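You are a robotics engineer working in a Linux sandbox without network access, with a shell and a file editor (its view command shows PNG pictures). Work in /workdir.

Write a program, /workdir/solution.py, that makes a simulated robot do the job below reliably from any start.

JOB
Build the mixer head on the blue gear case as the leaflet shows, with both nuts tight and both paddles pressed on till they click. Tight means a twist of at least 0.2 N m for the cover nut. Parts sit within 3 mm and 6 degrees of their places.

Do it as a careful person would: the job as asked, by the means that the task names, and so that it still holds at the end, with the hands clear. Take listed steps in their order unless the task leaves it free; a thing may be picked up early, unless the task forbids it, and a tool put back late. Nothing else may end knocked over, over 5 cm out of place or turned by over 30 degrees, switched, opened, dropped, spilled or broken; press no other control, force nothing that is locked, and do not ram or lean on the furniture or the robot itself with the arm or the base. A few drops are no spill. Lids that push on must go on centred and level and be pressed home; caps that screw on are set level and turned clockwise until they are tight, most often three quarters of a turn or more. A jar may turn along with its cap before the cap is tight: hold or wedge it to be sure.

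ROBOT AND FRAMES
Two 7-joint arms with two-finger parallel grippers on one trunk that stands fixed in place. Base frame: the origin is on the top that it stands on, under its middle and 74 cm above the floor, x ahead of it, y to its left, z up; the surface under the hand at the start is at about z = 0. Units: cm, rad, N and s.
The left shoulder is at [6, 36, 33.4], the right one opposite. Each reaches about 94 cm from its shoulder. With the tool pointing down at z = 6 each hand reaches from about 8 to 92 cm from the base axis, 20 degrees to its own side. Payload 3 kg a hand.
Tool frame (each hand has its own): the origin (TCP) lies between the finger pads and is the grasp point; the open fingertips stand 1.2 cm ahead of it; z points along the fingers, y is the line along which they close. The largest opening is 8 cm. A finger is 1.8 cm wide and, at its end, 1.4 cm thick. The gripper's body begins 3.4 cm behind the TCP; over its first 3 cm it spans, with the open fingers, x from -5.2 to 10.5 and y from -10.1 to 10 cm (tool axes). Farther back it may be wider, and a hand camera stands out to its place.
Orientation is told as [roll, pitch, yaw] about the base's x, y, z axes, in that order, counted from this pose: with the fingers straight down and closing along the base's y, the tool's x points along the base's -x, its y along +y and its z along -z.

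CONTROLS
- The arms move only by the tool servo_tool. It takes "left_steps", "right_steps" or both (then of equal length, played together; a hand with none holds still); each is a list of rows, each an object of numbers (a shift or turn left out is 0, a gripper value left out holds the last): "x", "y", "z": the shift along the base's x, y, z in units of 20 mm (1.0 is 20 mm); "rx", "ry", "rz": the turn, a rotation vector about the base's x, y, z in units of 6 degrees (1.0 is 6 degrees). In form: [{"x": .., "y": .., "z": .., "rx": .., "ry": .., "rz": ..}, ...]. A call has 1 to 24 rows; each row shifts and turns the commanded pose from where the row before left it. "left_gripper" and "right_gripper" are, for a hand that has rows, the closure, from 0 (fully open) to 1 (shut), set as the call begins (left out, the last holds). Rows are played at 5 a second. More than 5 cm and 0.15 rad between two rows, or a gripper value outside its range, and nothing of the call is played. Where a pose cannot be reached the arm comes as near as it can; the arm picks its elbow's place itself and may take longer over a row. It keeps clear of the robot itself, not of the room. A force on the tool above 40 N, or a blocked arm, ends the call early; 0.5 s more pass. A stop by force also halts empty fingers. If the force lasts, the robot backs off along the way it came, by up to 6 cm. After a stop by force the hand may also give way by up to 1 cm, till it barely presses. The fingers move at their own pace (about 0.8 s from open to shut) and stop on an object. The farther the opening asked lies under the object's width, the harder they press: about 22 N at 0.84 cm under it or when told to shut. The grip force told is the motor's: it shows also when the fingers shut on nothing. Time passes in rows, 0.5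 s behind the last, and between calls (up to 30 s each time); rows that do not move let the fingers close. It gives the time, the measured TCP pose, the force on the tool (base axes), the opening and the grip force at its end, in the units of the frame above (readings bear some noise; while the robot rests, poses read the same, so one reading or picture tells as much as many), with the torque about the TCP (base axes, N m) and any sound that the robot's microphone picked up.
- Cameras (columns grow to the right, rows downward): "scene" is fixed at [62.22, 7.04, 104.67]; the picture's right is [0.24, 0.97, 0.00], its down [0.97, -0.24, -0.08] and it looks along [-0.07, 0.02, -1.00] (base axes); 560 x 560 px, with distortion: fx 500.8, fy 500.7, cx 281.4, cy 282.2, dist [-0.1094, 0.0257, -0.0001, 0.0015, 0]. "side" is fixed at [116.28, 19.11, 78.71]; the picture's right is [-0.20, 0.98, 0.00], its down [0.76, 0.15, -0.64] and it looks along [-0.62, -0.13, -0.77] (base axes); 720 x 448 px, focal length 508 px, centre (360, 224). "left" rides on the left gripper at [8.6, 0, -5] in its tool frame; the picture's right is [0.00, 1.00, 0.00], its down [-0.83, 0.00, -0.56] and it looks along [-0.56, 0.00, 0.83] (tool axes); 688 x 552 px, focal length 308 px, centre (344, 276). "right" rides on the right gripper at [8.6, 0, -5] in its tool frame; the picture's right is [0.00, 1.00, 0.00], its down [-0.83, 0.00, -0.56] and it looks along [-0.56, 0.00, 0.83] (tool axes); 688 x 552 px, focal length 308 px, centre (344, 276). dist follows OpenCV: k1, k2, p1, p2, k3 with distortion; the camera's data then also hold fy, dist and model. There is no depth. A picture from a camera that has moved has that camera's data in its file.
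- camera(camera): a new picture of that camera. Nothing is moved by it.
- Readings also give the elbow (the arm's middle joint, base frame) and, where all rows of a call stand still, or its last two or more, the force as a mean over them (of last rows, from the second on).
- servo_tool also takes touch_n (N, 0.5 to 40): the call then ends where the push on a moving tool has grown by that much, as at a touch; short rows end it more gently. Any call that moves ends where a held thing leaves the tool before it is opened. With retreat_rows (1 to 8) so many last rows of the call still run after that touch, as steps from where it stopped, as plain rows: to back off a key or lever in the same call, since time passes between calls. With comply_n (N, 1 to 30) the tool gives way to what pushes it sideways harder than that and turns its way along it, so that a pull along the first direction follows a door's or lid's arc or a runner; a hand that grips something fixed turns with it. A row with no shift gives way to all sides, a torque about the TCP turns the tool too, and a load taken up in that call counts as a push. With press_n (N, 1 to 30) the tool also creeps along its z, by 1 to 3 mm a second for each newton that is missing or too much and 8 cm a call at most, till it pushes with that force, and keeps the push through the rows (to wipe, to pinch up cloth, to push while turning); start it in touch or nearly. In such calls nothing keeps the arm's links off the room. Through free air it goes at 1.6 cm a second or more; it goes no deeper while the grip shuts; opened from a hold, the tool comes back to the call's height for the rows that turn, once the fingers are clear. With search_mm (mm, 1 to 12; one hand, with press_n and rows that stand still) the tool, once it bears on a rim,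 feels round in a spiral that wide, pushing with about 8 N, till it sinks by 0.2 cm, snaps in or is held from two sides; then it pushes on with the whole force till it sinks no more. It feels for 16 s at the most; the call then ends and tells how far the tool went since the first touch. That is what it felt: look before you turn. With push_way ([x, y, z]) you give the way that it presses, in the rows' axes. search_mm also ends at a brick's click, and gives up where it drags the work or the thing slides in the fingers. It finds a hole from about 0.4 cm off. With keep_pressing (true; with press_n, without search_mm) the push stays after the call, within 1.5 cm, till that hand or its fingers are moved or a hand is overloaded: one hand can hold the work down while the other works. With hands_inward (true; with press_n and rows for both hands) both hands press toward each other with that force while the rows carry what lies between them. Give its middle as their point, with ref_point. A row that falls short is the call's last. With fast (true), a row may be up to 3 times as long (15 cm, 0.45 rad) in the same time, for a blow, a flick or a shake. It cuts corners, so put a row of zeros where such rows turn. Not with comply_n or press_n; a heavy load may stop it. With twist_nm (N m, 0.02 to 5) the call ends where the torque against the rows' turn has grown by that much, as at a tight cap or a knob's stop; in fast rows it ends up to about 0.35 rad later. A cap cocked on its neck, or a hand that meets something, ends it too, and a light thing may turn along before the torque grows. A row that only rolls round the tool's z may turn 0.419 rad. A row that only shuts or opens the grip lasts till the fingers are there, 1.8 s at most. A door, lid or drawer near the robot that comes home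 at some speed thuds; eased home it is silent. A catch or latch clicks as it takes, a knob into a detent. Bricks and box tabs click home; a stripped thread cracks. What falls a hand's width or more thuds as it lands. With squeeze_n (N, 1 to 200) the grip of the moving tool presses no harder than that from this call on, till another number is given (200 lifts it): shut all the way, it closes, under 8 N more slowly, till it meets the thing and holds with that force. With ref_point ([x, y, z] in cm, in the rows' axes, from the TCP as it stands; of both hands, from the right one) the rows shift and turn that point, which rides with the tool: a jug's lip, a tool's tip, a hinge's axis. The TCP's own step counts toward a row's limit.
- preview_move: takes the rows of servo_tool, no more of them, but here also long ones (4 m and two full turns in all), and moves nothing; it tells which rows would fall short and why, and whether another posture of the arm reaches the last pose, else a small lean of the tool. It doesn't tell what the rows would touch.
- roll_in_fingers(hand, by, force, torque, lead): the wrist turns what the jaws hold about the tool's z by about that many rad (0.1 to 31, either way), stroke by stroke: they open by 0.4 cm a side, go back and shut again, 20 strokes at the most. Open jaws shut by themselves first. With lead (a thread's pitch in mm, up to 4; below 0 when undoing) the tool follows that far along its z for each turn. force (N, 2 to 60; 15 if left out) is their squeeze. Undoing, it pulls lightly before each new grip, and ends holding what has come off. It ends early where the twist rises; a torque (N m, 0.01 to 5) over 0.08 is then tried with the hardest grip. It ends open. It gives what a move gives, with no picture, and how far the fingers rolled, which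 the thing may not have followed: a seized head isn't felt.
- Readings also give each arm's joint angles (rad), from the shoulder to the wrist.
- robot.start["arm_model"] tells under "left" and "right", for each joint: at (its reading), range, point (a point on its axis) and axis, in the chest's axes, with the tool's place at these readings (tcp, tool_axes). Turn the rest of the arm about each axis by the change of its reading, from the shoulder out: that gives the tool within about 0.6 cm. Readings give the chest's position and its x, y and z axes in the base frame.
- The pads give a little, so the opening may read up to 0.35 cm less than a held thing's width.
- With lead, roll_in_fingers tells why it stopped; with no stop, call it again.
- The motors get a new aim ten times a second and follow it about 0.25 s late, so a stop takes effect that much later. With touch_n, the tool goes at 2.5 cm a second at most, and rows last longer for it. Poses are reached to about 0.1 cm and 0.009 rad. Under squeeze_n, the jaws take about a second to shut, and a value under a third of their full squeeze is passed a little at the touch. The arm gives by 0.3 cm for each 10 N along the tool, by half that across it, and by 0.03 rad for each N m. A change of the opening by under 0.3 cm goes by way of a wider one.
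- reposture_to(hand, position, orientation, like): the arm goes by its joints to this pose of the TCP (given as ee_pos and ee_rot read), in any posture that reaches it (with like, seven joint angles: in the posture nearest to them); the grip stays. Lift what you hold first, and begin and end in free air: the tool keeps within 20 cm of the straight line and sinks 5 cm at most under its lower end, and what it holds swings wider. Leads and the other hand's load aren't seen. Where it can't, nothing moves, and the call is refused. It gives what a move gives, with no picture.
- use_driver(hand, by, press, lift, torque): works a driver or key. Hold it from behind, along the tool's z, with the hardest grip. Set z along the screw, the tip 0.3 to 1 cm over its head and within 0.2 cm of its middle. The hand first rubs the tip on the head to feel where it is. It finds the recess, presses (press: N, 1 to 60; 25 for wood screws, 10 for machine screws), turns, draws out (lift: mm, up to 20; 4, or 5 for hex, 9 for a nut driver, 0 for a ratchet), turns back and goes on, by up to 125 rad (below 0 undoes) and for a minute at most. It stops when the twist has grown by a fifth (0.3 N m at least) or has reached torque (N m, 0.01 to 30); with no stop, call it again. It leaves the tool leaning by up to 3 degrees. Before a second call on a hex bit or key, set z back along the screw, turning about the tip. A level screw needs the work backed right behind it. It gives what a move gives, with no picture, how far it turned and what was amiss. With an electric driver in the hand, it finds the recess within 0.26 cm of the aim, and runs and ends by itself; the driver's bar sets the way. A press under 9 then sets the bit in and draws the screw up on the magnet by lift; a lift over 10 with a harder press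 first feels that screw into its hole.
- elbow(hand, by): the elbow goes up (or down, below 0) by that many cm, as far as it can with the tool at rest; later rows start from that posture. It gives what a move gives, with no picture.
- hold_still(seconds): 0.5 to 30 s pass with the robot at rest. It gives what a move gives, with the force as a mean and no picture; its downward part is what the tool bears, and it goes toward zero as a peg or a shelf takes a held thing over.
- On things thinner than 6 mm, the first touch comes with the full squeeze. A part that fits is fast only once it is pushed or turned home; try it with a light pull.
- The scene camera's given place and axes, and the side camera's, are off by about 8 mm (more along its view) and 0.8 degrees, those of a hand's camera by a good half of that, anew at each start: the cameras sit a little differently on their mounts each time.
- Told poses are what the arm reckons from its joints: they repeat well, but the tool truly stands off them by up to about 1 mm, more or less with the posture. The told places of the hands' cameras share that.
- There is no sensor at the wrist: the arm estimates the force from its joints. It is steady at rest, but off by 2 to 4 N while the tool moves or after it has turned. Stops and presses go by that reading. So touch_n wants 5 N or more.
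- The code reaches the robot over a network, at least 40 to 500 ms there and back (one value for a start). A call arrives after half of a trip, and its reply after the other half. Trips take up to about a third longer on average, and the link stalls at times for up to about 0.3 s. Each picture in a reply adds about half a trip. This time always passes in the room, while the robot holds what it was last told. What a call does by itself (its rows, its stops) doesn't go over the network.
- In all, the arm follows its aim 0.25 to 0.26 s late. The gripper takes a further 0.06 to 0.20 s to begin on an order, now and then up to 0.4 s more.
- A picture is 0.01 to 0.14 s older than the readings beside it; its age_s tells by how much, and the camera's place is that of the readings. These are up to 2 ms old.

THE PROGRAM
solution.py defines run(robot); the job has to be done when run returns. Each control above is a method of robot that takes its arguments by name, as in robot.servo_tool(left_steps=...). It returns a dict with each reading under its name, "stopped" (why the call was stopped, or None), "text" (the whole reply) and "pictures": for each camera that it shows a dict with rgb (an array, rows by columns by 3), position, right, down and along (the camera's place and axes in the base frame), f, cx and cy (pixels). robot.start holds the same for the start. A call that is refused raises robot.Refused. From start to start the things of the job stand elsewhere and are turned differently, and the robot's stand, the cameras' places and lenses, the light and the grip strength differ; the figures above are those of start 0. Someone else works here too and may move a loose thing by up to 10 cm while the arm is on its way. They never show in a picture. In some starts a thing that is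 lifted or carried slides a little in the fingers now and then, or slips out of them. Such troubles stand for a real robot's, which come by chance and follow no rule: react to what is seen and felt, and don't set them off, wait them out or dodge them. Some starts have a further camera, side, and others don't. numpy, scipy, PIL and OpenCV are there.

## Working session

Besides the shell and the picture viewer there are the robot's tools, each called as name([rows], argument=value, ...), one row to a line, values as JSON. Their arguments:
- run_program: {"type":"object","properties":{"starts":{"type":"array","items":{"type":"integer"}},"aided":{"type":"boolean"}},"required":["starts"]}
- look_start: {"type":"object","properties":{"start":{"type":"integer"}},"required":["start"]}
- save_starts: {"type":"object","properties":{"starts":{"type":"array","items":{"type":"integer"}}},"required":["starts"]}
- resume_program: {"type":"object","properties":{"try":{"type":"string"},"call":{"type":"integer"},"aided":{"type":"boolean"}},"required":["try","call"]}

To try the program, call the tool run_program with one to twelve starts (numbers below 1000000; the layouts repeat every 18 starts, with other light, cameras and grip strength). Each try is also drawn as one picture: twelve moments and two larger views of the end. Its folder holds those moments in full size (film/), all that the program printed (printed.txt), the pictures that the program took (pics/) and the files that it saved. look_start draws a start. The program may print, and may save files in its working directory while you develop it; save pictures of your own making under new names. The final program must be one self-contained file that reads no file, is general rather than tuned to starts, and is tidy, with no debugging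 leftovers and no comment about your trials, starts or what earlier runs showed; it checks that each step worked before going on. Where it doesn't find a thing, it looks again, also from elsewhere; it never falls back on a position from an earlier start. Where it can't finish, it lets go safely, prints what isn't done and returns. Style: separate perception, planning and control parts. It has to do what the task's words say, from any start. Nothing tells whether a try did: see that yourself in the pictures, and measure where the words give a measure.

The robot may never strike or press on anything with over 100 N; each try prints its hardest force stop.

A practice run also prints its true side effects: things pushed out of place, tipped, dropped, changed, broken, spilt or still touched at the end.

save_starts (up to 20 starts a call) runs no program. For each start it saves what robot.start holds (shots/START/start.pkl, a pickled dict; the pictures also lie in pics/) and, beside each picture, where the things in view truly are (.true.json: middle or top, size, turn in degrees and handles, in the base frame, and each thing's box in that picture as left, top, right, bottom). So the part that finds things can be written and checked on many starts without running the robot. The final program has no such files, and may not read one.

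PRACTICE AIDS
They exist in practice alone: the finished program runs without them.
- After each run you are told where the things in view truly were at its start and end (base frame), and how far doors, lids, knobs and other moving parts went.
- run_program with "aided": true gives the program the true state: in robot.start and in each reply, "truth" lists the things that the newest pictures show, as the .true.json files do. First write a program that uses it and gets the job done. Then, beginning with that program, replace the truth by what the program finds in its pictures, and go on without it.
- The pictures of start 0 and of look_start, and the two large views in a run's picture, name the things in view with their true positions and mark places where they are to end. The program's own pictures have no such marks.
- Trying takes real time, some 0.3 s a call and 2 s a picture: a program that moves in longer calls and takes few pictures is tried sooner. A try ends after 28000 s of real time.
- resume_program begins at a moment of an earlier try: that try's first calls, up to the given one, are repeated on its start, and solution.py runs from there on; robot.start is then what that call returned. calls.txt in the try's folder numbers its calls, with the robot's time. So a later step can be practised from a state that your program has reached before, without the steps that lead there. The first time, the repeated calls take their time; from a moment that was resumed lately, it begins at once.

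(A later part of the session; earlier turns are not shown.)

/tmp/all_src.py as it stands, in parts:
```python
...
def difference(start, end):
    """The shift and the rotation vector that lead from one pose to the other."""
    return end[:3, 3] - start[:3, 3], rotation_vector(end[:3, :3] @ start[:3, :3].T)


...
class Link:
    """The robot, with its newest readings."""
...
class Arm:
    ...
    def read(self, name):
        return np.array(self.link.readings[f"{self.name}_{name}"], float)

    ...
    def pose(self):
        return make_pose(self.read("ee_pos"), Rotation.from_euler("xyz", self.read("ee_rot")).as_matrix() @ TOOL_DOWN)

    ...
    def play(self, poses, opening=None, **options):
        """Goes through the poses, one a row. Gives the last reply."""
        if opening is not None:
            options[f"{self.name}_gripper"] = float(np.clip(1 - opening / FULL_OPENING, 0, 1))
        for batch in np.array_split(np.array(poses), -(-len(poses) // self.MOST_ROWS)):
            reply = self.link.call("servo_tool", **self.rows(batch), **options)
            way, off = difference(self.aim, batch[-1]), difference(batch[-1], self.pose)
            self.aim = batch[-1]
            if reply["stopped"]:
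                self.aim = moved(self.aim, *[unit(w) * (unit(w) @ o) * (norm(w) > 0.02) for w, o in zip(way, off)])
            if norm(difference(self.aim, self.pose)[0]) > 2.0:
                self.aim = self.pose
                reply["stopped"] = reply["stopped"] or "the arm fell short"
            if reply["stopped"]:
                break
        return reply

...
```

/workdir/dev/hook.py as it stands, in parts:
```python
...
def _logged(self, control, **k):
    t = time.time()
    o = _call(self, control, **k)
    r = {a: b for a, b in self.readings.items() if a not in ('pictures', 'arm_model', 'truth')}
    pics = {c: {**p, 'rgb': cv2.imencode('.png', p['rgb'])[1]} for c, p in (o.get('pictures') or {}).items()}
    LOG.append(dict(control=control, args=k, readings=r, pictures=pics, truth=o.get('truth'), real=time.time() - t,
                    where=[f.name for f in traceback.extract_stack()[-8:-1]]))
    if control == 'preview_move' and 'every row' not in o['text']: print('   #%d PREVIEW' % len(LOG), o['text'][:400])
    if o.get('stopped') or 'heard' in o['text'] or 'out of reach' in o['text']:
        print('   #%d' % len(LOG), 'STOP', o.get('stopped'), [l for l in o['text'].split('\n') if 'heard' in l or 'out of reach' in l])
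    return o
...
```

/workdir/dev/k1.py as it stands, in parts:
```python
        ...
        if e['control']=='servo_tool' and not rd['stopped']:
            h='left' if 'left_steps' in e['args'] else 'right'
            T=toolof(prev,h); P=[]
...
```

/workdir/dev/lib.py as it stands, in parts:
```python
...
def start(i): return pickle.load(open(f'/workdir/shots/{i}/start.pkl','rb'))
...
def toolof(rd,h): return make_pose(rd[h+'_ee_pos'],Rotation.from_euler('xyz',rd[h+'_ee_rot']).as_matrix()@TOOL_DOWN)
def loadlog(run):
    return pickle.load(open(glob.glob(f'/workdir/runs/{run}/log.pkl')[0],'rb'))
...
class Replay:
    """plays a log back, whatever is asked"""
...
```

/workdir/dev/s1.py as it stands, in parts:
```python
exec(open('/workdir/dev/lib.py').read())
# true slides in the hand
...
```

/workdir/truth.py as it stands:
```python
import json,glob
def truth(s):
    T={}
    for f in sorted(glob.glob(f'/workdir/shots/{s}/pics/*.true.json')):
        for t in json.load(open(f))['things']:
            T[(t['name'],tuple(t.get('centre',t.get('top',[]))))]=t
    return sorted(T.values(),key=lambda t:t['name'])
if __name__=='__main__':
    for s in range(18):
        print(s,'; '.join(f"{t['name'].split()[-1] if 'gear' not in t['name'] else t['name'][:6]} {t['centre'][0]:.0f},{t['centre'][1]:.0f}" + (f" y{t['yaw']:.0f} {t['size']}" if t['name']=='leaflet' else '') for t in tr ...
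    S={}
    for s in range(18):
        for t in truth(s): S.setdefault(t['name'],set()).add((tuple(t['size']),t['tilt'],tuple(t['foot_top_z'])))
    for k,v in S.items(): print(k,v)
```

```bash
cd /workdir && for s in 7 9 11; do echo == $s; cut -c1-200 runs/010_start$s/printed.txt | grep -v "  turn\| nut \| seen \|hover lag\|released\| grip \| held " | cut -c1-150; done | sed 's/the force on the tool changed by as much.*/touch/' | head -330
```

```text
== 7
#84 105s PLAN bronze bush [34.57  8.71  0.76] left yaw 3.34 lean 0.00 cost 3.8 None
#98 144s SETBACK the bronze bush isn't where it was
#98 144s PLAN bronze bush [37.65 16.48  0.76] left yaw 1.18 lean 0.00 cost 4.0 None
#111 166s hold [-0.02  0.06 -0.  ] 0.44 [-0.51  0.02  0.28] [-0.   -0.05  0.  ] 0.43
#111 166s case [-0.05 -0.03  0.04] 0.76 lag [0.02 0.   0.01]
   #113 STOP stopped in row 13 (left hand): touch
#113 171s lower 0.01 [ 0.11 -0.05] [ 0.  -1.1  1.4]
#117 174s FITTED bronze bush True [0.   0.01 0.08] [-0.  0.  0.] 0.72
#117 174s PLAN bronze bush [42.21 14.95  0.76] right yaw 1.37 lean 0.00 cost 4.9 None
#132 198s hold [-0.    0.13 -0.  ] 0.73 [0.01 0.13 0.04] [-0.    0.05 -0.  ] 0.71
#132 198s case [-0.05  0.14  0.01] 0.6 lag [ 0.02  0.02 -0.02]
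   #134 STOP stopped in row 13 (right hand): touch
#134 203s lower -0.06 [0.1  0.03] [-0.2 -1.3  0. ]
#138 206s FITTED bronze bush True [-0.    0.01 -0.08] [-0. -0.  0.] 0.78
#138 206s PLAN sun gear [ 48.53 -14.38   1.85] right yaw 5.50 lean 0.00 cost 2.0 None
#150 221s hold [0.03 0.01 0.  ] 0.44 [-0.16 -0.01  0.12] [-0.01 -0.   -0.01] 0.55
#150 221s case [-0.06  0.08 -0.01] 0.47 lag [ 0.01 -0.02  0.01]
   #153 STOP stopped in row 6 (right hand): touch
#153 226s lower 1.23 [0.02 0.  ] [ 0.2 -0.6  2. ]
#154 230s wriggle 0.98 [-0.   -0.03] [-0.1  0.4  0.9]
#155 232s lower -0.06 [-0.02 -0.07] [-0.9 -0.3  2.4]
#159 236s FITTED sun gear True [-0.01 -0.   -0.01] [ 0.   -0.01  0.  ] 0.38
#159 236s PLAN planet gear [32.1  -4.91  2.75] right yaw 3.53 lean 0.00 cost 0.1 None
#172 258s hold [-0.01 -0.02 -0.  ] 0.5 [ 0.12 -0.02 -0.14] [-0. -0.  0.] 0.61
#172 258s case [-0.05  0.14  0.06] 0.7 lag [ 0.01 -0.04 -0.01]
   #174 STOP stopped in row 11 (right hand): touch
#174 263s lower 0.23 [ 0.04 -0.02] [ 0.8  0.4 -0.7]
#175 267s wriggle 0.21 [ 0.08 -0.02] [2.2 0.2 3.5]
   #176 STOP stopped in row 1 (right hand): touch
#176 268s lower 0.21 [ 0.07 -0.02] [0.5 0.6 0.6]
#177 273s wriggle 0.19 [ 0.08 -0.04] [0.4 1.4 6. ]
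#178 273s lower 0.19 [ 0.08 -0.04] [ 1.9 -1.3  8.4]
#179 278s wriggle 0.19 [ 0.05 -0.03] [2.4 0.2 6.1]
#180 278s lower 0.19 [ 0.05 -0.02] [-0.3 -0.9  8.3]
#184 282s FITTED planet gear False [ 0.   -0.01  0.21] [ 0.01  0.   -0.01] 0.51
#184 282s PLAN planet gear [ 44.09 -25.56   2.75] right yaw 0.20 lean 0.00 cost 0.4 None
#197 301s hold [ 0.02  0.07 -0.  ] 0.6 [ 0.07  0.08 -0.02] [-0.    0.   -0.01] 0.62
#197 301s case [-0.05  0.16  0.02] 0.71 lag [-0.01 -0.04 -0.02]
   #199 STOP stopped in row 12 (right hand): touch
#199 306s lower 0.02 [-0.03  0.04] [-1.1  0.   0.3]
#203 310s FITTED planet gear True [-0.    0.    0.08] [-0.   -0.   -0.01] 0.5
#203 310s PLAN sealing ring [17.72 11.08  0.4 ] right yaw 3.53 lean 0.00 cost 5.9 None
#216 330s hold [-0.03 -0.06 -0.  ] 0.23 [ 0.1  -0.    0.29] [-0.01 -0.05  0.  ] 0.47
#216 330s case [ 0.01 -0.   -0.02] 0.25 lag [ 0.01  0.05 -0.02]
   #218 STOP stopped in row 5 (right hand): the force on the tool passed its limit at 40 N (the readings are from after the stop); the commanded pose 
#218 333s lower 0.04 [0.01 0.1 ] [1.  1.2 0. ]
#222 337s FITTED sealing ring True [-0.    0.    0.45] [-0.01 -0.    0.  ] 0.44
#222 337s PLAN gear cover [68.53 11.12  1.12] right yaw 2.55 lean 0.00 cost 3.6 None
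#234 352s hold [ 0.03  0.01 -0.  ] 0.3 [ 0.1   0.03 -0.13] [0.   0.   0.01] 0.66
#234 352s case [-0.04  0.06  0.  ] 0.72 lag [ 0.04 -0.03 -0.02]
   #237 STOP stopped in row 14 (right hand): touch
#237 360s lower 0.17 [-0.01  0.03] [ 0.2  1.5 -2.7]
#238 365s wriggle 0.15 [0.02 0.02] [-2.  -1.8  6.5]
#239 366s lower 0.15 [0.02 0.02] [-2.2 -3.   8.4]
#240 370s wriggle 0.13 [0.09 0.07] [3.1 0.7 5. ]
   #241 STOP stopped in row 1 (right hand): touch
#241 371s lower 0.14 [ 0.06 -0.01] [ 0.8  1.5 -2.3]
#242 375s wriggle 0.14 [0.11 0.  ] [ 2.  -3.   3.7]
   #243 STOP stopped in row 1 (right hand): touch
#243 376s lower 0.14 [0.09 0.02] [ 0.5  1.1 -3. ]
#247 380s FITTED gear cover False [0.   0.   0.05] [ 0.01  0.01 -0.01] 0.35
#260 398s hold [ 0.   -0.01  0.  ] 0.4 [-0.11 -0.04  0.06] [-0.   -0.03  0.  ] 0.49
#260 398s case [-0.02  0.02 -0.  ] 0.33 lag [-0.02  0.01 -0.02]
   #262 STOP stopped in row 6 (right hand): touch
#262 402s lower 0.06 [-0.09  0.14] [1.  0.5 1.2]
   #304 STOP stopped in row 3 (right hand): the torque grew by the amount asked; the commanded pose is now the measured one []
#305 482s   still [ 0.29 -0.21  0.2 ]
#321 500s hold [-0.01 -0.06 -0.  ] 0.44 [-0.14 -0.06  0.05] [-0.   -0.02  0.  ] 0.49
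#321 500s case [0.   0.01 0.  ] 0.28 lag [-0.03 -0.01 -0.02]
   #323 STOP stopped in row 6 (right hand): touch
#323 503s lower 0.07 [-0.07  0.1 ] [-0.4 -0.4 -1.1]
   #374 STOP stopped in row 3 (right hand): the torque grew by the amount asked; the commanded pose is now the measured one []
#375 607s   still [-0.1  -0.07 -0.25]
#379 610s PLAN shaft seal [ 68.23 -21.9    0.45] right yaw 0.98 lean 0.00 cost 5.7 None
#391 628s hold [-0.01  0.04  0.  ] 0.61 [-0.11  0.03  0.05] [ 0.   -0.04  0.  ] 0.68
#391 628s case [-0. -0. -0.] 0.28 lag [-0.03  0.05  0.01]
#393 636s lower -0.05 [-0.    0.09] [ 0.1 -0.4  0.8]
#397 639s FITTED shaft seal True [-0.   -0.    0.01] [ 0. -0.  0.] 0.31
#397 639s PLAN shaft seal [ 60.82 -15.57   0.45] right yaw 5.69 lean 0.00 cost 6.9 None
#409 654s hold [-0.06  0.01 -0.  ] 0.59 [-0.2 -0.   0.1] [-0.   -0.02  0.  ] 0.61
#409 654s case [0.01 0.01 0.  ] 0.28 lag [-0.02  0.01  0.03]
   #411 STOP stopped in row 7 (right hand): touch
#411 657s lower 2.72 [-0.    0.09] [-0.7  0.7 -0.3]
#412 662s wriggle 2.48 [-0.01  0.08] [-0.1  0.4  0. ]
#413 666s lower -0.02 [-0.04  0.03] [-1.4  1.2  1.7]
#417 669s FITTED shaft seal True [ 0.   -0.    0.02] [ 0.  0. -0.] 0.18
#417 669s PLAN mixing paddle [ 55.16 -15.81   3.61] right yaw 1.12 lean 0.00 cost 0.0 None
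#429 686s hold [0.05 0.08 0.  ] 0.61 [ 0.01  0.08 -0.03] [-0.01 -0.05  0.03] 0.71
#429 686s case [0. 0. 0.] 0.2 lag [0.05 0.04 0.01]
   #431 STOP None ['heard: snap']
#431 691s lower 0.1 [0.09 0.12] [-0.5  2.4  3.2]
#432 692s lower 0.09 [0.09 0.11] [0.3 0.9 5.9]
#436 695s FITTED mixing paddle True [-0.    0.01 -0.03] [-0.01 -0.   -0.  ] 0.66
#436 695s PLAN mixing paddle [ 78.04 -15.32   3.61] right yaw -3.64 lean 0.00 cost 0.7 None
#449 714s hold [ 0.   -0.01 -0.  ] 0.65 [ 0.09 -0.   -0.17] [-0.01 -0.04  0.  ] 0.65
#449 714s case [ 0.  0. -0.] 0.19 lag [-0.05  0.02  0.05]
   #451 STOP None ['heard: snap']
#451 719s lower -0.01 [-0.08  0.09] [-2.3  0.8  3. ]
#452 720s lower -0.01 [-0.05  0.04] [-2.3 -0.2  3.6]
#456 723s FITTED mixing paddle True [-0.   0.   0.3] [-0.   -0.    0.06] 0.3
calls 460 pics 114 clock 731.3 real 1035 in calls 967
== 9
#87 134s PLAN bronze bush [ 20.81 -11.97   0.76] left yaw 3.34 lean 0.00 cost 3.8 None
#100 177s hold [0.02 0.01 0.  ] 0.71 [0.02 0.02 0.02] [-0.    0.02 -0.  ] 0.75
#100 177s case [0.02 0.01 0.01] 0.71 lag [ 0.02  0.01 -0.03]
   #102 STOP stopped in row 6 (left hand): touch
#102 181s lower 1.25 [ 0.03 -0.02] [ 0.3 -0.6  1.5]
#103 185s wriggle 0.95 [ 0.01 -0.02] [-0.5 -0.4  1.8]
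   #104 STOP stopped in row 2 (left hand): touch
#104 186s lower 0.94 [ 0.01 -0.02] [ 0.8  0.6 -0.4]
#105 191s wriggle 0.65 [-0.02 -0.02] [-1.8  0.4 -1.5]
   #106 STOP stopped in row 6 (left hand): touch
#106 193s lower 0.04 [-0.05 -0.  ] [-0.1 -0.4  1.6]
#110 196s FITTED bronze bush True [-0.    0.    0.02] [-0. -0. -0.] 0.76
#110 196s PLAN bronze bush [35.19 -6.57  0.76] left yaw 4.12 lean 0.00 cost 5.0 None
#122 213s hold [-0.03  0.02 -0.  ] 0.41 [0.05 0.04 0.14] [-0.    0.01  0.  ] 0.7
#122 213s case [-0.01  0.    0.  ] 0.67 lag [0.05 0.02 0.04]
   #124 STOP stopped in row 8 (left hand): touch
#124 217s lower 1.11 [ 0.02 -0.03] [-2.3  0.6 -2.4]
#125 221s wriggle 0.86 [-0.03 -0.03] [-1.6 -1.9 -1.6]
   #126 STOP stopped in row 5 (left hand): touch
#126 223s lower 0.44 [-0.08  0.01] [-2.7  1.7 -1.4]
#127 227s wriggle 0.2 [-0.05  0.01] [-4.1  1.1  2.8]
   #128 STOP stopped in row 2 (left hand): touch
#128 229s lower 0.15 [-0.06  0.01] [-2.1  0.  -0.1]
#129 233s wriggle -0.14 [-0.06  0.03] [-0.8 -0.1 -2.6]
#130 234s lower -0.15 [-0.06  0.03] [-1.   0.3  2.9]
#134 237s FITTED bronze bush True [ 0.    0.   -0.03] [-0. -0.  0.] 0.7
#134 237s PLAN sun gear [40.5  15.67  1.85] left yaw 1.18 lean 0.00 cost 1.0 None
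#147 258s hold [-0.05 -0.05  0.  ] 0.48 [-0.17 -0.05  0.05] [-0. -0. -0.] 0.54
#147 258s case [ 0.   -0.01  0.  ] 0.68 lag [ 0.01 -0.03  0.  ]
   #150 STOP stopped in row 6 (left hand): touch
#150 264s lower 1.42 [-0.01 -0.04] [-0.6  2.6 -1.3]
#151 268s wriggle 1.4 [-0.   -0.03] [-1.6  4.9  6. ]
   #152 STOP stopped in row 3 (left hand): touch
#152 269s lower 1.4 [-0.   -0.04] [-0.1  0.   1.7]
   #154 STOP stopped in row 6 (left hand): touch
#154 273s lower 1.31 [-0.05 -0.05] [-0.7  0.5  0.5]
#155 278s wriggle 1.06 [-0.03 -0.01] [ 0.5  0.1 -1.6]
   #156 STOP stopped in row 8 (left hand): touch
#156 280s lower 0.02 [-0.08 -0.03] [-1.1  0.9  0.9]
#160 284s FITTED sun gear True [ 0.   -0.01 -0.01] [0.01 0.   0.02] 0.18
#160 284s PLAN planet gear [ 35.58 -13.38   2.75] left yaw 2.55 lean 0.00 cost 0.1 None
#173 304s hold [-0.08  0.04 -0.  ] 0.6 [-0.01  0.05 -0.06] [-0.  0. -0.] 0.68
#173 304s case [ 0.02 -0.01  0.01] 0.79 lag [0.06 0.05 0.03]
#175 310s lower -0.02 [0.02 0.03] [-1.1  0.9  1.8]
#179 314s FITTED planet gear True [ 0.    0.01 -0.02] [-0.    0.    0.01] 0.2
#179 314s PLAN planet gear [35.99 -0.77  2.75] left yaw 0.20 lean 0.00 cost 0.3 None
#192 336s hold [ 0.04 -0.13 -0.  ] 0.6 [-0.66  0.01  0.53] [-0.01  0.06  0.  ] 0.33
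#192 336s case [ 0.   -0.02  0.  ] 0.74 lag [0.06 0.02 0.02]
#194 341s lower -0.01 [ 0.08 -0.04] [-2.9  0.7  0.7]
#198 345s FITTED planet gear True [ 0.01 -0.01  0.1 ] [0.01 0.   0.01] 0.22
#198 345s PLAN sealing ring [16.73 11.35  0.4 ] left yaw 3.14 lean 0.00 cost 5.6 None
#211 367s hold [ 0.03 -0.06  0.01] 0.61 [ 0.06 -0.04 -0.01] [-0.01  0.   -0.  ] 0.63
#211 367s case [ 0.03  0.02 -0.01] 0.63 lag [ 0.07 -0.03 -0.02]
#213 371s lower -0.01 [-0.01 -0.01] [-1.1 -0.8  0.7]
#217 374s FITTED sealing ring True [-0.01 -0.01 -0.01] [-0. -0. -0.] 0.74
#217 374s PLAN gear cover [68.58  4.29  1.12] left yaw 2.95 lean 0.00 cost 3.1 None
#229 390s hold [-0.04  0.03  0.  ] 0.67 [-0.03  0.03  0.01] [-0.    0.   -0.01] 0.69
#229 390s case [ 0.01 -0.01  0.  ] 0.76 lag [-0.02  0.01 -0.03]
#232 399s lower -0.01 [ 0.04 -0.03] [1.  0.1 2.4]
#236 403s FITTED gear cover True [ 0.01  0.   -0.05] [-0.  0. -0.] 0.76
#249 424s hold [ 0.01 -0.01  0.  ] 0.45 [-0.29 -0.06  0.15] [ 0.   -0.02  0.  ] 0.5
#249 424s case [-0.   -0.01  0.  ] 0.71 lag [0.   0.06 0.05]
#251 427s lower 0.02 [-0.02  0.06] [-1.2  2.6  4.5]
   #297 STOP stopped in row 11 (left hand): the torque grew by the amount asked; the commanded pose is now the measured one []
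#298 531s   still [0.3  0.17 0.14]
#317 559s hold [-0.05 -0.01 -0.  ] 0.41 [-0.3  -0.05  0.11] [ 0.   -0.03 -0.  ] 0.55
#317 559s case [-0.03  0.04  0.  ] 0.77 lag [ 0.03 -0.02 -0.05]
   #319 STOP stopped in row 6 (right hand): touch
#319 563s lower -0.06 [ 0.12 -0.07] [ 0.8 -0.4  0. ]
   #371 STOP stopped in row 7 (right hand): the torque grew by the amount asked; the commanded pose is now the measured one []
#372 670s   still [0.04 0.2  0.18]
#376 674s PLAN shaft seal [ 57.47 -10.42   0.45] right yaw 1.57 lean 0.00 cost 5.3 None
#388 691s hold [-0.1   0.12 -0.  ] 0.76 [-0.12  0.12  0.  ] [-0.   -0.01 -0.  ] 0.79
#388 691s case [ 0. -0. -0.] 0.39 lag [-0.01  0.04  0.03]
#390 698s lower 0.03 [0.02 0.01] [-1.2  0.3 -0.4]
#394 702s FITTED shaft seal True [ 0.    0.01 -0.15] [-0.  0. -0.] 0.79
#394 702s PLAN shaft seal [50.61 13.45  0.45] left yaw 5.30 lean 0.00 cost 9.9 None
#409 729s hold [ 0.01 -0.08 -0.  ] 0.73 [ 0.   -0.08 -0.01] [ 0.   -0.01  0.  ] 0.74
#409 729s case [ 0. -0.  0.] 0.32 lag [-0.04  0.01 -0.04]
#411 736s lower -0.03 [0.03 0.02] [-1.  -3.2 -0.3]
#415 740s FITTED shaft seal True [ 0.    0.01 -0.08] [-0.  0. -0.] 0.75
#415 740s PLAN mixing paddle [86.45 21.92  3.61] left yaw 0.51 lean -0.26 cost 1.8 0
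#428 762s hold [-0.09 -0.04  0.  ] 0.57 [-0.15  0.02  0.  ] [-0.01 -0.02 -0.02] 0.69
   #430 STOP stopped in row 6 (left hand): touch
#433 769s PLAN mixing paddle [31.04  1.87  3.61] left yaw -0.52 lean 0.00 cost 0.0 None
#445 783s hold [ 0.08 -0.03  0.  ] 0.59 [ 0.09 -0.01 -0.01] [-0.01 -0.    0.01] 0.6
#445 783s case [ 0.   -0.02  0.  ] 0.8 lag [-0.02 -0.01 -0.01]
   #447 STOP None ['heard: snap']
#447 788s lower 0.02 [ 0.07 -0.02] [ 2.5 -0.2  1.6]
#448 789s lower 0.02 [ 0.07 -0.03] [0.6 0.3 5.4]
#452 793s FITTED mixing paddle True [-0.   -0.   -0.03] [ 0.   -0.   -0.03] 0.7
Traceback (most recent call last):
  File "solution.py", line 1971, in run
    try: _run(robot)
         ~~~~^^^^^^^
  File "solution.py", line 1947, in run
    assembler.fill(kind, place)
    ~~~~~~~~~~~~~~^^^^^^^^^^^^^
  File "solution.py", line 1917, in fill
    plan = self.plan(kind, seat)
  File "solution.py", line 1808, in plan
    raise Setback(f"no way was found to take a {kind.name}")
<run_path>.Setback: no way was found to take a mixing paddle

calls 452 pics 108 clock 793.0 real 1038 in calls 976
== 11
#85 152s PLAN bronze bush [39.47 -8.81  0.76] left yaw 0.00 lean 0.00 cost 3.9 None
#100 211s hold [-0.02 -0.02  0.  ] 0.78 [ 0.   -0.02  0.01] [-0.    0.03 -0.  ] 0.8
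#100 211s case [-0.03 -0.03  0.03] 0.68 lag [0.01 0.   0.01]
#102 217s lower -0.01 [ 0.05 -0.02] [0.  1.  2.9]
#106 222s FITTED bronze bush True [0.   0.   0.01] [-0.  0. -0.] 0.8
#106 222s PLAN bronze bush [ 7.35 -8.97  0.76] right yaw 2.16 lean -0.35 cost 3.3 0
#125 262s hold [0.09 0.05 0.  ] 0.61 [-0.04  0.05  0.14] [-0.    0.01  0.  ] 0.65
#130 270s PLAN bronze bush [ 42.84 -13.88   0.76] right yaw 3.53 lean 0.00 cost 3.8 None
#142 290s hold [0.11 0.07 0.  ] 0.67 [0.07 0.07 0.06] [-0.    0.02  0.  ] 0.73
#142 290s case [ 0.03 -0.06 -0.01] 0.36 lag [-0.01 -0.02  0.04]
#144 296s lower 0.01 [ 0.1  -0.04] [ 0.1 -1.9  4.1]
#148 301s FITTED bronze bush True [-0.   -0.01 -0.02] [ 0.01 -0.    0.  ] 0.66
#148 301s PLAN sun gear [ 24.05 -11.99   1.85] left yaw 0.00 lean 0.00 cost 1.1 None
#164 335s hold [-0.07  0.06  0.  ] 0.57 [-0.17  0.06  0.04] [-0.   -0.01  0.  ] 0.59
#164 335s case [ 0.02 -0.05 -0.01] 0.71 lag [ 0.04 -0.01 -0.02]
   #167 STOP stopped in row 5 (left hand): touch
#167 341s lower 1.47 [-0.06 -0.06] [ 0.7  0.8 -0.6]
#168 346s wriggle 1.47 [-0.04 -0.07] [-2.5  2.3  7.9]
   #169 STOP stopped in row 3 (left hand): touch
#169 348s lower 1.47 [-0.05 -0.06] [-0.6 -0.5 -0.2]
   #171 STOP stopped in row 5 (left hand): touch
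#171 352s lower 1.45 [ 0.02 -0.01] [ 0.4  0.6 -0.3]
#172 357s wriggle 1.42 [-0. -0.] [-2.5  1.   4.4]
   #173 STOP stopped in row 3 (left hand): touch
#173 358s lower 1.42 [-0.01  0.  ] [-1.5 -0.3  0.2]
   #175 STOP stopped in row 14 (left hand): touch
#175 364s lower 0.01 [0.03 0.04] [-1.4  0.9  1.2]
#179 369s FITTED sun gear True [-0.   -0.   -0.04] [ 0. -0. -0.] 0.48
#179 369s PLAN planet gear [ 33.23 -14.52   2.75] left yaw 3.53 lean 0.00 cost 0.1 None
#191 392s hold [-0.02 -0.01 -0.  ] 0.58 [ 0.03 -0.02 -0.05] [ 0.    0.   -0.08] 0.63
#191 392s case [-0.02  0.03 -0.01] 0.74 lag [ 0.03  0.01 -0.03]
#193 399s lower -0.02 [-0.04 -0.03] [1.3 1.  2.7]
#197 404s FITTED planet gear True [ 0.   -0.01  0.02] [ 0.01  0.   -0.02] 0.53
#197 404s PLAN planet gear [ 9.05 -3.09  2.75] left yaw 0.00 lean 0.61 cost 4.4 0
#210 429s hold [-0.02  0.03 -0.  ] 0.54 [ 0.08  0.04 -0.1 ] [ 0.   -0.01 -0.  ] 0.57
#215 438s PLAN planet gear [30.84 -5.88  2.75] left yaw 0.00 lean 0.00 cost 0.3 None
#227 456s hold [ 0.05  0.01 -0.  ] 0.59 [ 0.11  0.01 -0.05] [-0. -0. -0.] 0.65
#227 456s case [ 0.02 -0.02  0.01] 0.74 lag [ 0.02  0.02 -0.01]
#229 462s lower 0.01 [ 0.02 -0.07] [-1.7  1.6  3.4]
#233 467s FITTED planet gear True [ 0.  -0.   0.1] [ 0.   -0.   -0.01] 0.59
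#233 467s PLAN sealing ring [24.14 12.52  0.4 ] left yaw 3.73 lean 0.00 cost 5.6 None
#245 490s hold [-0.11  0.09  0.02] 0.53 [-0.09  0.11 -0.  ] [-0.01  0.    0.  ] 0.56
#245 490s case [ 0.04 -0.01 -0.  ] 0.65 lag [-0.04 -0.01  0.04]
#247 495s lower 0.01 [-0.04  0.04] [-1.9 -0.3  1.7]
#251 500s FITTED sealing ring True [-0.01 -0.01  0.02] [-0. -0. -0.] 0.76
#251 500s PLAN gear cover [69.39 10.31  1.12] left yaw 3.93 lean 0.00 cost 2.9 None
#263 520s hold [-0.07  0.08  0.  ] 0.65 [-0.08  0.08  0.01] [ 0. -0.  0.] 0.65
#263 520s case [-0.02 -0.    0.  ] 0.67 lag [-0.    0.01  0.03]
   #266 STOP stopped in row 14 (left hand): touch
#266 531s lower 0.02 [ 0.08 -0.02] [ 0.3  0.2 -1.5]
#270 535s FITTED gear cover True [ 0.03 -0.02 -0.04] [-0.    0.01 -0.  ] 0.71
#286 565s hold [-0.02  0.04 -0.  ] 0.41 [-0.33  0.05  0.16] [-0.   -0.03  0.  ] 0.47
#286 565s case [0.01 0.   0.  ] 0.33 lag [ 0.03 -0.05  0.04]
   #288 STOP stopped in row 6 (right hand): touch
#288 570s lower 0.01 [ 0.08 -0.05] [ 0.4  2.  -0.4]
   #332 STOP stopped in row 6 (right hand): the torque grew by the amount asked; the commanded pose is now the measured one []
#333 674s   still [0.23 0.   0.27]
#350 704s hold [0.03 0.07 0.  ] 0.36 [-0.02  0.12  0.03] [-0.   -0.02 -0.  ] 0.46
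   #352 STOP stopped in row 6 (right hand): touch
#367 731s hold [-0.06  0.04 -0.  ] 0.44 [-0.31  0.06  0.12] [-0.   -0.03  0.  ] 0.53
#367 731s case [ 0.   -0.12 -0.01] 0.63 lag [0.04 0.04 0.01]
   #369 STOP stopped in row 6 (right hand): touch
#369 736s lower 0.04 [0.07 0.02] [ 1.5 -1.  -0.5]
   #422 STOP stopped in row 3 (right hand): the torque grew by the amount asked; the commanded pose is now the measured one []
#423 864s   still [0.21 0.19 0.16]
#427 869s PLAN shaft seal [ 55.49 -16.42   0.45] right yaw 0.79 lean 0.00 cost 4.9 None
#439 892s hold [ 0.01 -0.07 -0.  ] 0.66 [-0.07 -0.08  0.05] [ 0.   -0.02  0.  ] 0.71
#439 892s case [0. 0. 0.] 0.18 lag [ 0.05 -0.02  0.03]
#441 900s lower 0.02 [ 0.07 -0.04] [-2.  -2.  -0.6]
#445 904s FITTED shaft seal True [ 0.   -0.01 -0.02] [ 0. -0. -0.] 0.52
#445 904s PLAN shaft seal [37.94  4.47  0.45] right yaw 5.50 lean 0.00 cost 6.8 None
#457 924s hold [-0.03  0.01 -0.  ] 0.6 [-0.16  0.02  0.09] [ 0.   -0.03  0.  ] 0.65
#457 924s case [ 0.01 -0.09  0.  ] 0.83 lag [-0.   -0.03 -0.02]
   #459 STOP stopped in row 8 (right hand): touch
#459 929s lower 2.7 [ 0.09 -0.01] [-0.1 -0.1 -2. ]
#460 934s wriggle 2.43 [-0.01  0.01] [ 1.5 -0.7 -0.5]
   #461 STOP stopped in row 17 (right hand): touch
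#461 938s lower -0.05 [ 0.08 -0.01] [-1.  -0.7  1.1]
#465 943s FITTED shaft seal True [ 0.    0.01 -0.04] [-0.  0. -0.] 0.55
#465 943s PLAN mixing paddle [ 67.72 -13.12   3.61] right yaw 0.71 lean 0.00 cost 0.0 None
#477 963s hold [ 0.02 -0.03  0.  ] 0.62 [-0.01 -0.07 -0.01] [ 0.01 -0.01 -0.01] 0.69
#477 963s case [0. 0. 0.] 0.14 lag [ 0.01 -0.03 -0.02]
   #479 STOP None ['heard: snap']
#479 969s lower -0.0 [0.04 0.07] [0.5 0.6 1.3]
#480 970s lower -0.0 [0.04 0.05] [ 0.7 -0.1  4.6]
#484 975s FITTED mixing paddle True [ 0.   -0.01  0.1 ] [ 0.01  0.   -0.  ] 0.49
#484 975s PLAN mixing paddle [82.13 11.48  3.61] left yaw 1.03 lean 0.00 cost 4.6 None
#500 1009s hold [ 0.06 -0.05  0.  ] 0.53 [ 0.09 -0.13  0.11] [0.02 0.12 0.  ] 0.55
#500 1009s case [-0.02 -0.02 -0.  ] 0.77 lag [ 0.07 -0.03 -0.02]
   #502 STOP None ['heard: snap']
#502 1015s lower 0.01 [ 0.09 -0.02] [0.6 0.3 2.7]
#503 1016s lower 0.01 [ 0.12 -0.05] [-1.3 -0.1  4.7]
#507 1021s FITTED mixing paddle True [ 0.   -0.    0.11] [0.01 0.   0.01] 0.6
calls 510 pics 121 clock 1027.7 real 1275 in calls 1184
```

View /workdir/start0/pics/000_scene.png

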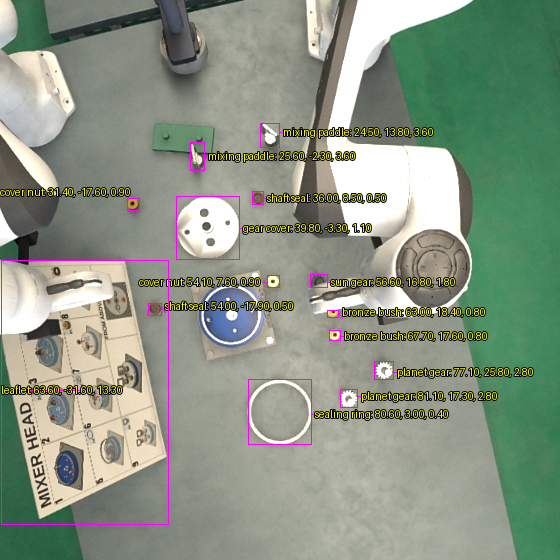

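```bash
cd /workdir && grep -n "^#3[3-6]\|^   #3[3-6]" runs/010_start11/printed.txt | cut -c1-200 | head -30; cat dev/t6.py; cat dev/t7.py; cat dev/s1.py; cat > /tmp/a.py <<'E'
exec(open('dev/lib.py').read())
for r in sorted(glob.glob('runs/01*_start*')):
    try: L=loadlog(os.path.basename(r))
    except Exception as e: continue
    G=[e for e in L['log'] if e['control']=='servo_tool']
    for a,e,n in zip(G,G[1:],G[2:]):
        if 'out of reach' in e['readings']['text']:
            f=lambda e:np.sum([list(s.values()) for s in e['args']['left_steps']],0)*np.repeat([2,np.radians(6)],3)
            P=[toolof(x['readings'],'left') for x in (a,e,n)]
            print(r,f(e),np.r_[difference(P[0],P[1])],'|',f(n),np.r_[difference(P[1],P[2])], e['readings']['stopped'] is not None)
E
python3 /tmp/a.py
```

```text
129:#330 667s   turn 1.0 moment 0.09 -0.14 [ 5.6  1.8 -0.3] 2.21
130:#331 670s   turn 1.0 moment -0.14 -0.02 [ 4.5 -3.4  1.1] 2.21
131:   #332 STOP stopped in row 6 (right hand): the torque grew by the amount asked; the commanded pose is now the measured one []
132:#332 672s   turn 1.0 moment -0.02 0.04 [-0.8  0.8 -1.6] 2.21
133:#333 674s   still [0.23 0.   0.27]
134:#336 678s released [0.21 0.21 0.05]
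135:#337 678s FITTED cover nut True [ 0.   -0.   -0.12] [0. 0. 0.] 0.46
136:#337 678s PLAN cover nut [ 82.54 -11.62   0.9 ] right yaw 3.34 lean 0.26 cost 1.7 0
137:#340 686s seen cover nut [ 82.54 -11.61   0.  ] moved [-0.    0.02  0.  ] score 0.74
138:#342 689s seen cover nut [ 82.54 -11.62   0.  ] moved [-0.   -0.02  0.  ] score 0.66
139:#344 694s grip 2.24 34.5 off (array([ 0.1 , -0.06,  0.01]), array([ 0., -0.,  0.]))
140:#345 694s held [-0.51  0.    2.04] [-0.52 -0.04  2.04] 0.53
141:#350 704s hold [0.03 0.07 0.  ] 0.36 [-0.02  0.12  0.03] [-0.   -0.02 -0.  ] 0.46
142:   #352 STOP stopped in row 6 (right hand): the force on the tool changed by as much as was asked; the commanded pose now lies on the row's line, as far along as the tool got []
143:#355 713s PLAN cover nut [ 46.84 -13.88   0.9 ] right yaw 0.59 lean 0.00 cost 0.4 None
144:#358 717s seen cover nut [ 46.86 -13.99   0.  ] moved [ 0.02 -0.11  0.  ] score 0.74
145:#360 720s seen cover nut [ 46.85 -14.     0.  ] moved [-0.01 -0.02  0.  ] score 0.66
146:#362 725s grip 2.24 33.6 off (array([0.07, 0.  , 0.07]), array([-0., -0.,  0.]))
147:#363 725s held [0.06 0.   1.97] [0.04 0.07 1.97] 0.46
148:#367 731s hold [-0.06  0.04 -0.  ] 0.44 [-0.31  0.06  0.12] [-0.   -0.03  0.  ] 0.53
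149:#367 731s case [ 0.   -0.12 -0.01] 0.63 lag [0.04 0.04 0.01]
150:#368 733s hover lag [-0.08  0.05  0.04] [-0.01  0.   -0.  ]
151:   #369 STOP stopped in row 6 (right hand): the force on the tool changed by as much as was asked; the commanded pose now lies on the row's line, as far along as the tool got []
152:#369 736s lower 0.04 [0.07 0.02] [ 1.5 -1.  -0.5]
exec(open('/workdir/dev/lib.py').read())
VERB='-v' in sys.argv
_fit=Finder.fit; FITS=[]
def fit(self,kind,poses,radius,views):
    sc,p=_fit(self,kind,poses,radius,views)
    if p: FITS.append((sc,p,np.median(colours_at(apply(p.pose,p.shape.flesh),views,self.known),0),support(p.shape,p.pose,views,self.known)))
    return sc,p
Finder.fit=fit
for s in sys.argv[1:]:
    if s[0]=='-': continue
    n=int(s.split('start')[-1]); L,V,fx=surveyed(int(s) if s.isdigit() else s); t=time.time(); FITS.clear()
    b=Bench.__new__(Bench); b.fixtures=fx[:3]; b.case,b.leaflet=fx[3:]
    F=Finder([v for v in V if v.tool is not None],b.work_area(4),fx); P=F.find([PADDLE_HOLDER]+[k for k in STEPS for _ in k.seats])
    T=truth(n%18); o=[]
    def err(p): return min([norm(np.array(t['centre'])-p.middle) for t in T if t['name']==p.kind.name] or [0])
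    for p in P:
        sc,_,col,su=[f for f in FITS if f[1] is p][0]
        o.append(f"{p.kind.name[:7]} {sc:.2f}"+(f"/{su:.2f} {col}" if VERB else '')+(f" ERR {err(p):.1f} {p.middle}" if err(p)>.35 else '')+(f" tilt {tilt_of(p.pose):.2f}" if tilt_of(p.pose)>.1 else ''))
    wrong=sorted([(round(sc,2),p.kind.name[:7],str(p.middle.round())) for sc,p,_,_ in FITS if err(p)>1.5],reverse=True)[:3]
    print(s,len(P),'%.0fs'%(time.time()-t),'; '.join(sorted(o)),'\n    wrong',[(float(a),b,c) for a,b,c in wrong],flush=True)
    pickle.dump([(p.kind.name,p.pose) for p in P],open(f'/tmp/found{n}.pkl','wb'))
exec(open('/workdir/dev/lib.py').read())
# offline planning check on true layouts
class R:
    class Refused(Exception): pass
def note(*a): pass
KN={k.name:k for k in (*STEPS,PADDLE_HOLDER)}
def fake(n):
    r=R(); r.start=start(n); b=Bench(r); T=truth(n)
    L=[t for t in T if t['name']=='leaflet'][0]; b.leaflet=Thing(LEAFLET,upright(*L['centre'][:2],0,np.radians(L['yaw'])),1.5)
    if os.path.exists(f'/tmp/found{n}.pkl') and n<10:
        b.case=Thing(PLATED_CASE,loadlog(f'00[89]_start{n}')['case']); b.parts=[Part(KN[k].shape,p,kind=KN[k]) for k,p in pickle.load(open(f'/tmp/found{n}.pkl','rb'))]
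        for p in b.parts: p.pose=settled(p,b.things(p))
    else:
        v=View(r.start['pictures']['scene']); c=find_blue(v); c[:2]-=find_leaflet(v,c)[:2,3]-L['centre'][:2]; c[1]=2*np.sign(L['centre'][1]); b.case=Thing(PLATED_CASE,upright(*c))
    for t in T:
        k=KN.get(t['name'])
        if k and (k in b.missing() or n>=10): b.parts.append(Part(k.shape,resting(k.shape,np.r_[t['centre'][:2],0],np.radians(t['tilt']),np.radians(t['yaw'])),kind=k))
    return b
if __name__=='__main__':
  for n in map(int,sys.argv[1:]):
    b=fake(n); A=Assembler(b); o=[]; t=time.time()
    for k in STEPS:
        for pl in k.seats:
            seat=b.case.pose@pl
            for i in range(3):
                try: p=A.plan(k,seat)
                except Setback as e: p=None
                if p is None: o.append(f'**FAIL {k.name} {A.loose(k)[0].middle.round()}'); q=A.loose(k)[0]; q.pose=seat; q.fitted=True; break
                b.working=p.arm
                if p.tilt is None: o.append(f'{p.arm.name[0]}{p.cost:.1f}'); p.part.pose=seat; p.part.fitted=True; break
                held=inverse(p.grasp.pose_on(p.part))@p.part.pose
                P,c=spot_choices(p.arm.chain,p.part.kind,p.grasp.grip,held,p.tilt,b.case.pose[:3,3],b.things(p.part))
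                o.append(f'[{p.part.kind.name.split()[-1]} {p.part.middle[:2].round()} {p.arm.name[0]} lean {np.degrees(p.grasp.lean):.0f} c{p.cost:.1f} tilt {p.tilt}]'); p.part.pose=P[c.argmin()]
    print(n,'%.0fs'%(time.time()-t),*o,flush=True)
exec(open('/workdir/dev/lib.py').read())
# true slides in the hand
for r in sys.argv[1:]:
    L=loadlog(r); o=[]; first=None
    for i,e in enumerate(L['log']):
        if not e['pictures'] or not e['truth']: continue
        h=list(e['pictures'])[0]; rd=e['readings']
        if h not in('left','right') : continue
        if rd[h+'_grip_force']<8 or rd[h+'_gripper_width']<.2: first=None; continue
        T=toolof(rd,h); key=[k for k in e['truth'][0] if 'mid' in k or 'cent' in k][0]
        if '-v' in sys.argv and not o: print(e['truth'][0])
        ring=abs(rd[h+'_gripper_width']-.55)<.1 and T[2,3]<3 if first is None else first[0]=='sealing ring'
        c=[(t['name'],apply(inverse(T),t[key]),t) for t in e['truth'] if key in t and (t['name']=='sealing ring')==ring]
        if not c: continue
        n,p,t=min(c,key=lambda x:norm(x[1]-(0,0,1)))
        if first is None: first=(n,p)
        elif norm(p-first[1])>.17: o.append(f"#{i+1} {n} {p-first[1]} {[(k,v) for k,v in t.items() if 'tilt' in k or 'lean' in k]}")
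    print(r,*o,sep='\n   ')
print(t)
runs/018_start9 [ 0.33  0.92 -0.24  0.01 -0.03 -2.77] [-0.04  0.02  0.    0.    0.    0.  ] | [ 0.33  0.92 -0.24  0.01 -0.01 -2.77] [0. 0. 0. 0. 0. 0.] False
runs/018_start9 [ 0.33  0.92 -0.24  0.01 -0.01 -2.77] [0. 0. 0. 0. 0. 0.] | [0. 0. 0. 0. 0. 0.] [0. 0. 0. 0. 0. 0.] False
runs/018_start9 [ 0.71  1.82 -0.47  0.02  0.   -0.36] [0. 0. 0. 0. 0. 0.] | [0. 0. 0. 0. 0. 0.] [ 0.   -0.01  0.   -0.    0.   -0.01] False
runs/018_start9 [-0.25  0.07  0.    0.    0.   -0.4 ] [-0.23  0.31  0.01  0.01 -0.   -0.35] | [-0.2   0.16  0.    0.    0.   -0.4 ] [ 0.    0.    0.01 -0.    0.    0.  ] False
runs/018_start9 [ 0.26  0.22  0.    0.    0.   -2.61] [0. 0. 0. 0. 0. 0.] | [ 0.24  0.2   0.    0.    0.   -2.47] [0. 0. 0. 0. 0. 0.] False
runs/018_start9 [ 0.24  0.2   0.    0.    0.   -2.47] [0. 0. 0. 0. 0. 0.] | [0. 0. 0. 0. 0. 0.] [0. 0. 0. 0. 0. 0.] False
runs/018_start9 [-0.77  0.23  0.   -0.   -0.   -0.4 ] [-0.84  0.19  0.03  0.   -0.   -0.34] | [0. 0. 0. 0. 0. 0.] [ 0.02 -0.01  0.01  0.    0.   -0.  ] False
runs/018_start9 [ 0.47  0.9  -0.02  0.   -0.05 -2.73] [0. 0. 0. 0. 0. 0.] | [ 0.47  0.9  -0.03  0.01 -0.02 -2.74] [0.   0.   0.01 0.   0.   0.  ] False
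runs/018_start9 [ 0.47  0.9  -0.03  0.01 -0.02 -2.74] [0.   0.   0.01 0.   0.   0.  ] | [0. 0. 0. 0. 0. 0.] [ 0.    0.   -0.01  0.    0.    0.  ] False
runs/018_start9 [ 1.01  1.82 -0.1   0.02 -0.   -0.35] [0.   0.   0.01 0.   0.   0.  ] | [0. 0. 0. 0. 0. 0.] [ 0.    0.   -0.01  0.    0.    0.  ] False
```

```bash
cd /workdir && cp -r src src_draft1 && cat > dev/hook.py <<'E'


# ---- development hook
import pickle, time, traceback
np.set_printoptions(suppress=True, precision=2, linewidth=200)
LOG = []
_call = Link.call
def state_of(b):
    return dict(case=b.case and b.case.pose.copy(), parts=[(p.kind.name, p.pose.copy(), p.fitted) for p in b.parts],
                loads={a.name: a.load and (a.load.kind.name, a.load.pose.copy()) for a in b.arms})
def _logged(self, control, **k):
    t = time.time()
    o = _call(self, control, **k)
    r = {a: b for a, b in self.readings.items() if a not in ('pictures', 'arm_model', 'truth')}
    pics = {c: {**p, 'rgb': cv2.imencode('.png', p['rgb'])[1]} for c, p in (o.get('pictures') or {}).items()}
    LOG.append(dict(control=control, args=k, readings=r, pictures=pics, truth=o.get('truth'), real=time.time() - t,
                    where=[f.name for f in traceback.extract_stack()[-10:-1]], state=BENCH and state_of(BENCH[0])))
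    if control == 'preview_move' and 'every row' not in o['text']: print('   #%d PREVIEW' % len(LOG), o['text'][:200])
    lines = [l[:150] for l in o['text'].split('\n') if 'heard' in l or 'out of reach' in l or 'leant' in l]
    stop = o.get('stopped') or ''
    if stop and 'as much as was asked' not in stop and 'amount asked' not in stop or lines:
        print('   #%d' % len(LOG), 'STOP', stop[:110], lines)
    return o
Link.call = _logged
_run = run
def run(robot):
    t = time.time()
    try: _run(robot)
    except Exception: print(traceback.format_exc()[-1500:])
    if BENCH:
        b = BENCH[0]
        SAVE.update(mounts={**b.mounts, **{a.name: a.mount for a in b.arms}}, offsets={a.name: getattr(a, 'offset', np.zeros(3)) for a in b.arms},
                    case=b.case and b.case.pose, leaflet=b.leaflet and b.leaflet.pose)
    pickle.dump(dict(start={a: b for a, b in robot.start.items()}, log=LOG, **SAVE), open('log.pkl', 'wb'))
    print('calls', len(LOG), 'pics', sum(len(l['pictures']) for l in LOG), 'clock', LOG[-1]['readings']['clock'], 'real %.0f' % (time.time() - t), 'in calls %.0f' % sum(l['real'] for l in LOG))
    print(' ' * 3000 + '.')
SAVE = {}
BENCH = []
def note(*a):
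    if isinstance(a[0], Bench): BENCH.append(a[0]); return
    print('#%d %.0fs' % (len(LOG), LOG[-1]['readings']['clock']), *a)
E
cat > /tmp/rep.py <<'E'
exec(open('/workdir/dev/lib.py').read())
def note(*a):
    global B
    if isinstance(a[0],Bench): B=a[0]
def state_of(b):
    return dict(case=b.case and b.case.pose.copy(), parts=[(p.kind.name, p.pose.copy(), p.fitted) for p in b.parts],
                loads={a.name: a.load and (a.load.kind.name, a.load.pose.copy()) for a in b.arms})
_c=Link.call
def c(self,control,**k):
    self.robot.log[self.robot.i]['state']=state_of(B); return _c(self,control,**k)
Link.call=c
for r in sys.argv[1:]:
    L=loadlog(r); R=Replay(L)
    try: run(R)
    except Exception as e: print(repr(e))
    print(r,R.i,len(L['log'])); pickle.dump(L,open(f'/workdir/runs/{r}/log.pkl','wb'))
E
export OMP_NUM_THREADS=1; (python3 /tmp/rep.py 010_start0 010_start7 & python3 /tmp/rep.py 010_start9 010_start11; wait); df -h /workdir | tail -1; du -sh runs; python3 -c "
import pickle
L=pickle.load(open('runs/010_start7/log.pkl','rb'))
e=[e for e in L['log'][200:] if e['truth']][3]
for t in e['truth']: print(t)"
```

```text
010_start0 485 485
010_start7 460 460
Setback('no way was found to take a mixing paddle')
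010_start9 452 452
010_start11 510 510
/dev/vda        252G  2.7G   79G   4% /
1.2G	runs
{'name': 'sun gear', 'centre': [51.0, 2.0, 5.1], 'size': [3.5, 3.5, 3.6], 'yaw': 179.0, 'tilt': 0, 'foot_top_z': [3.3, 7.0]}
{'name': 'bronze bush', 'centre': [54.2, 2.0, 3.8], 'size': [2.2, 2.2, 1.5], 'yaw': -45.0, 'tilt': 0, 'foot_top_z': [3.0, 4.5]}
{'name': 'planet gear', 'centre': [47.8, 2.0, 6.1], 'size': [3.5, 3.5, 5.5], 'yaw': -56.0, 'tilt': 0, 'foot_top_z': [3.3, 8.8]}
{'name': 'shaft seal', 'centre': [68.1, -22.0, 0.5], 'size': [2.5, 2.5, 0.9], 'yaw': 55.0, 'tilt': 0, 'foot_top_z': [0.0, 0.9]}
{'name': 'bronze bush', 'centre': [47.8, 2.0, 3.8], 'size': [2.2, 2.2, 1.5], 'yaw': -14.0, 'tilt': 0, 'foot_top_z': [3.0, 4.5]}
{'name': 'planet gear', 'centre': [54.2, 1.9, 6.1], 'size': [3.5, 3.5, 5.5], 'yaw': -11.0, 'tilt': 0, 'foot_top_z': [3.3, 8.8]}
{'name': 'shaft seal', 'centre': [60.7, -15.7, 0.5], 'size': [2.5, 2.5, 0.9], 'yaw': 8.0, 'tilt': 0, 'foot_top_z': [0.0, 0.9]}
{'name': 'sealing ring', 'centre': [17.6, 11.0, 0.4], 'size': [13.2, 13.2, 0.8], 'yaw': -48.0, 'tilt': 0, 'foot_top_z': [0.0, 0.8]}
{'name': 'gear cover', 'centre': [68.4, 11.1, 1.1], 'size': [13.2, 13.2, 2.2], 'yaw': 128.0, 'tilt': 0, 'foot_top_z': [0.0, 2.2]}
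{'name': 'cover nut', 'centre': [52.8, -8.8, 0.9], 'size': [2.3, 2.3, 1.8], 'yaw': -168.0, 'tilt': 0, 'foot_top_z': [0.0, 1.8]}
{'name': 'mixing paddle', 'centre': [55.0, -15.9, 3.6], 'size': [4.6, 2.3, 7.2], 'yaw': -116.0, 'tilt': 0, 'foot_top_z': [0.0, 7.2]}
{'name': 'cover nut', 'centre': [68.0, -1.8, 0.9], 'size': [2.3, 2.3, 1.8], 'yaw': -32.0, 'tilt': 0, 'foot_top_z': [0.0, 1.8]}
{'name': 'mixing paddle', 'centre': [77.9, -15.5, 3.6], 'size': [4.6, 2.3, 7.2], 'yaw': -29.0, 'tilt': 0, 'foot_top_z': [0.0, 7.2]}
{'name': 'leaflet', 'centre': [54.9, 33.4, 13.3], 'size': [42.0, 19.3, 26.5], 'yaw': 0.0, 'tilt': 0, 'foot_top_z': [0.0, 26.5]}
{'name': 'paddle holder', 'centre': [86.0, 0.0, 1.2], 'size': [6.0, 13.0, 2.4], 'yaw': 0.0, 'tilt': 0, 'foot_top_z': [0.0, 2.4]}
```

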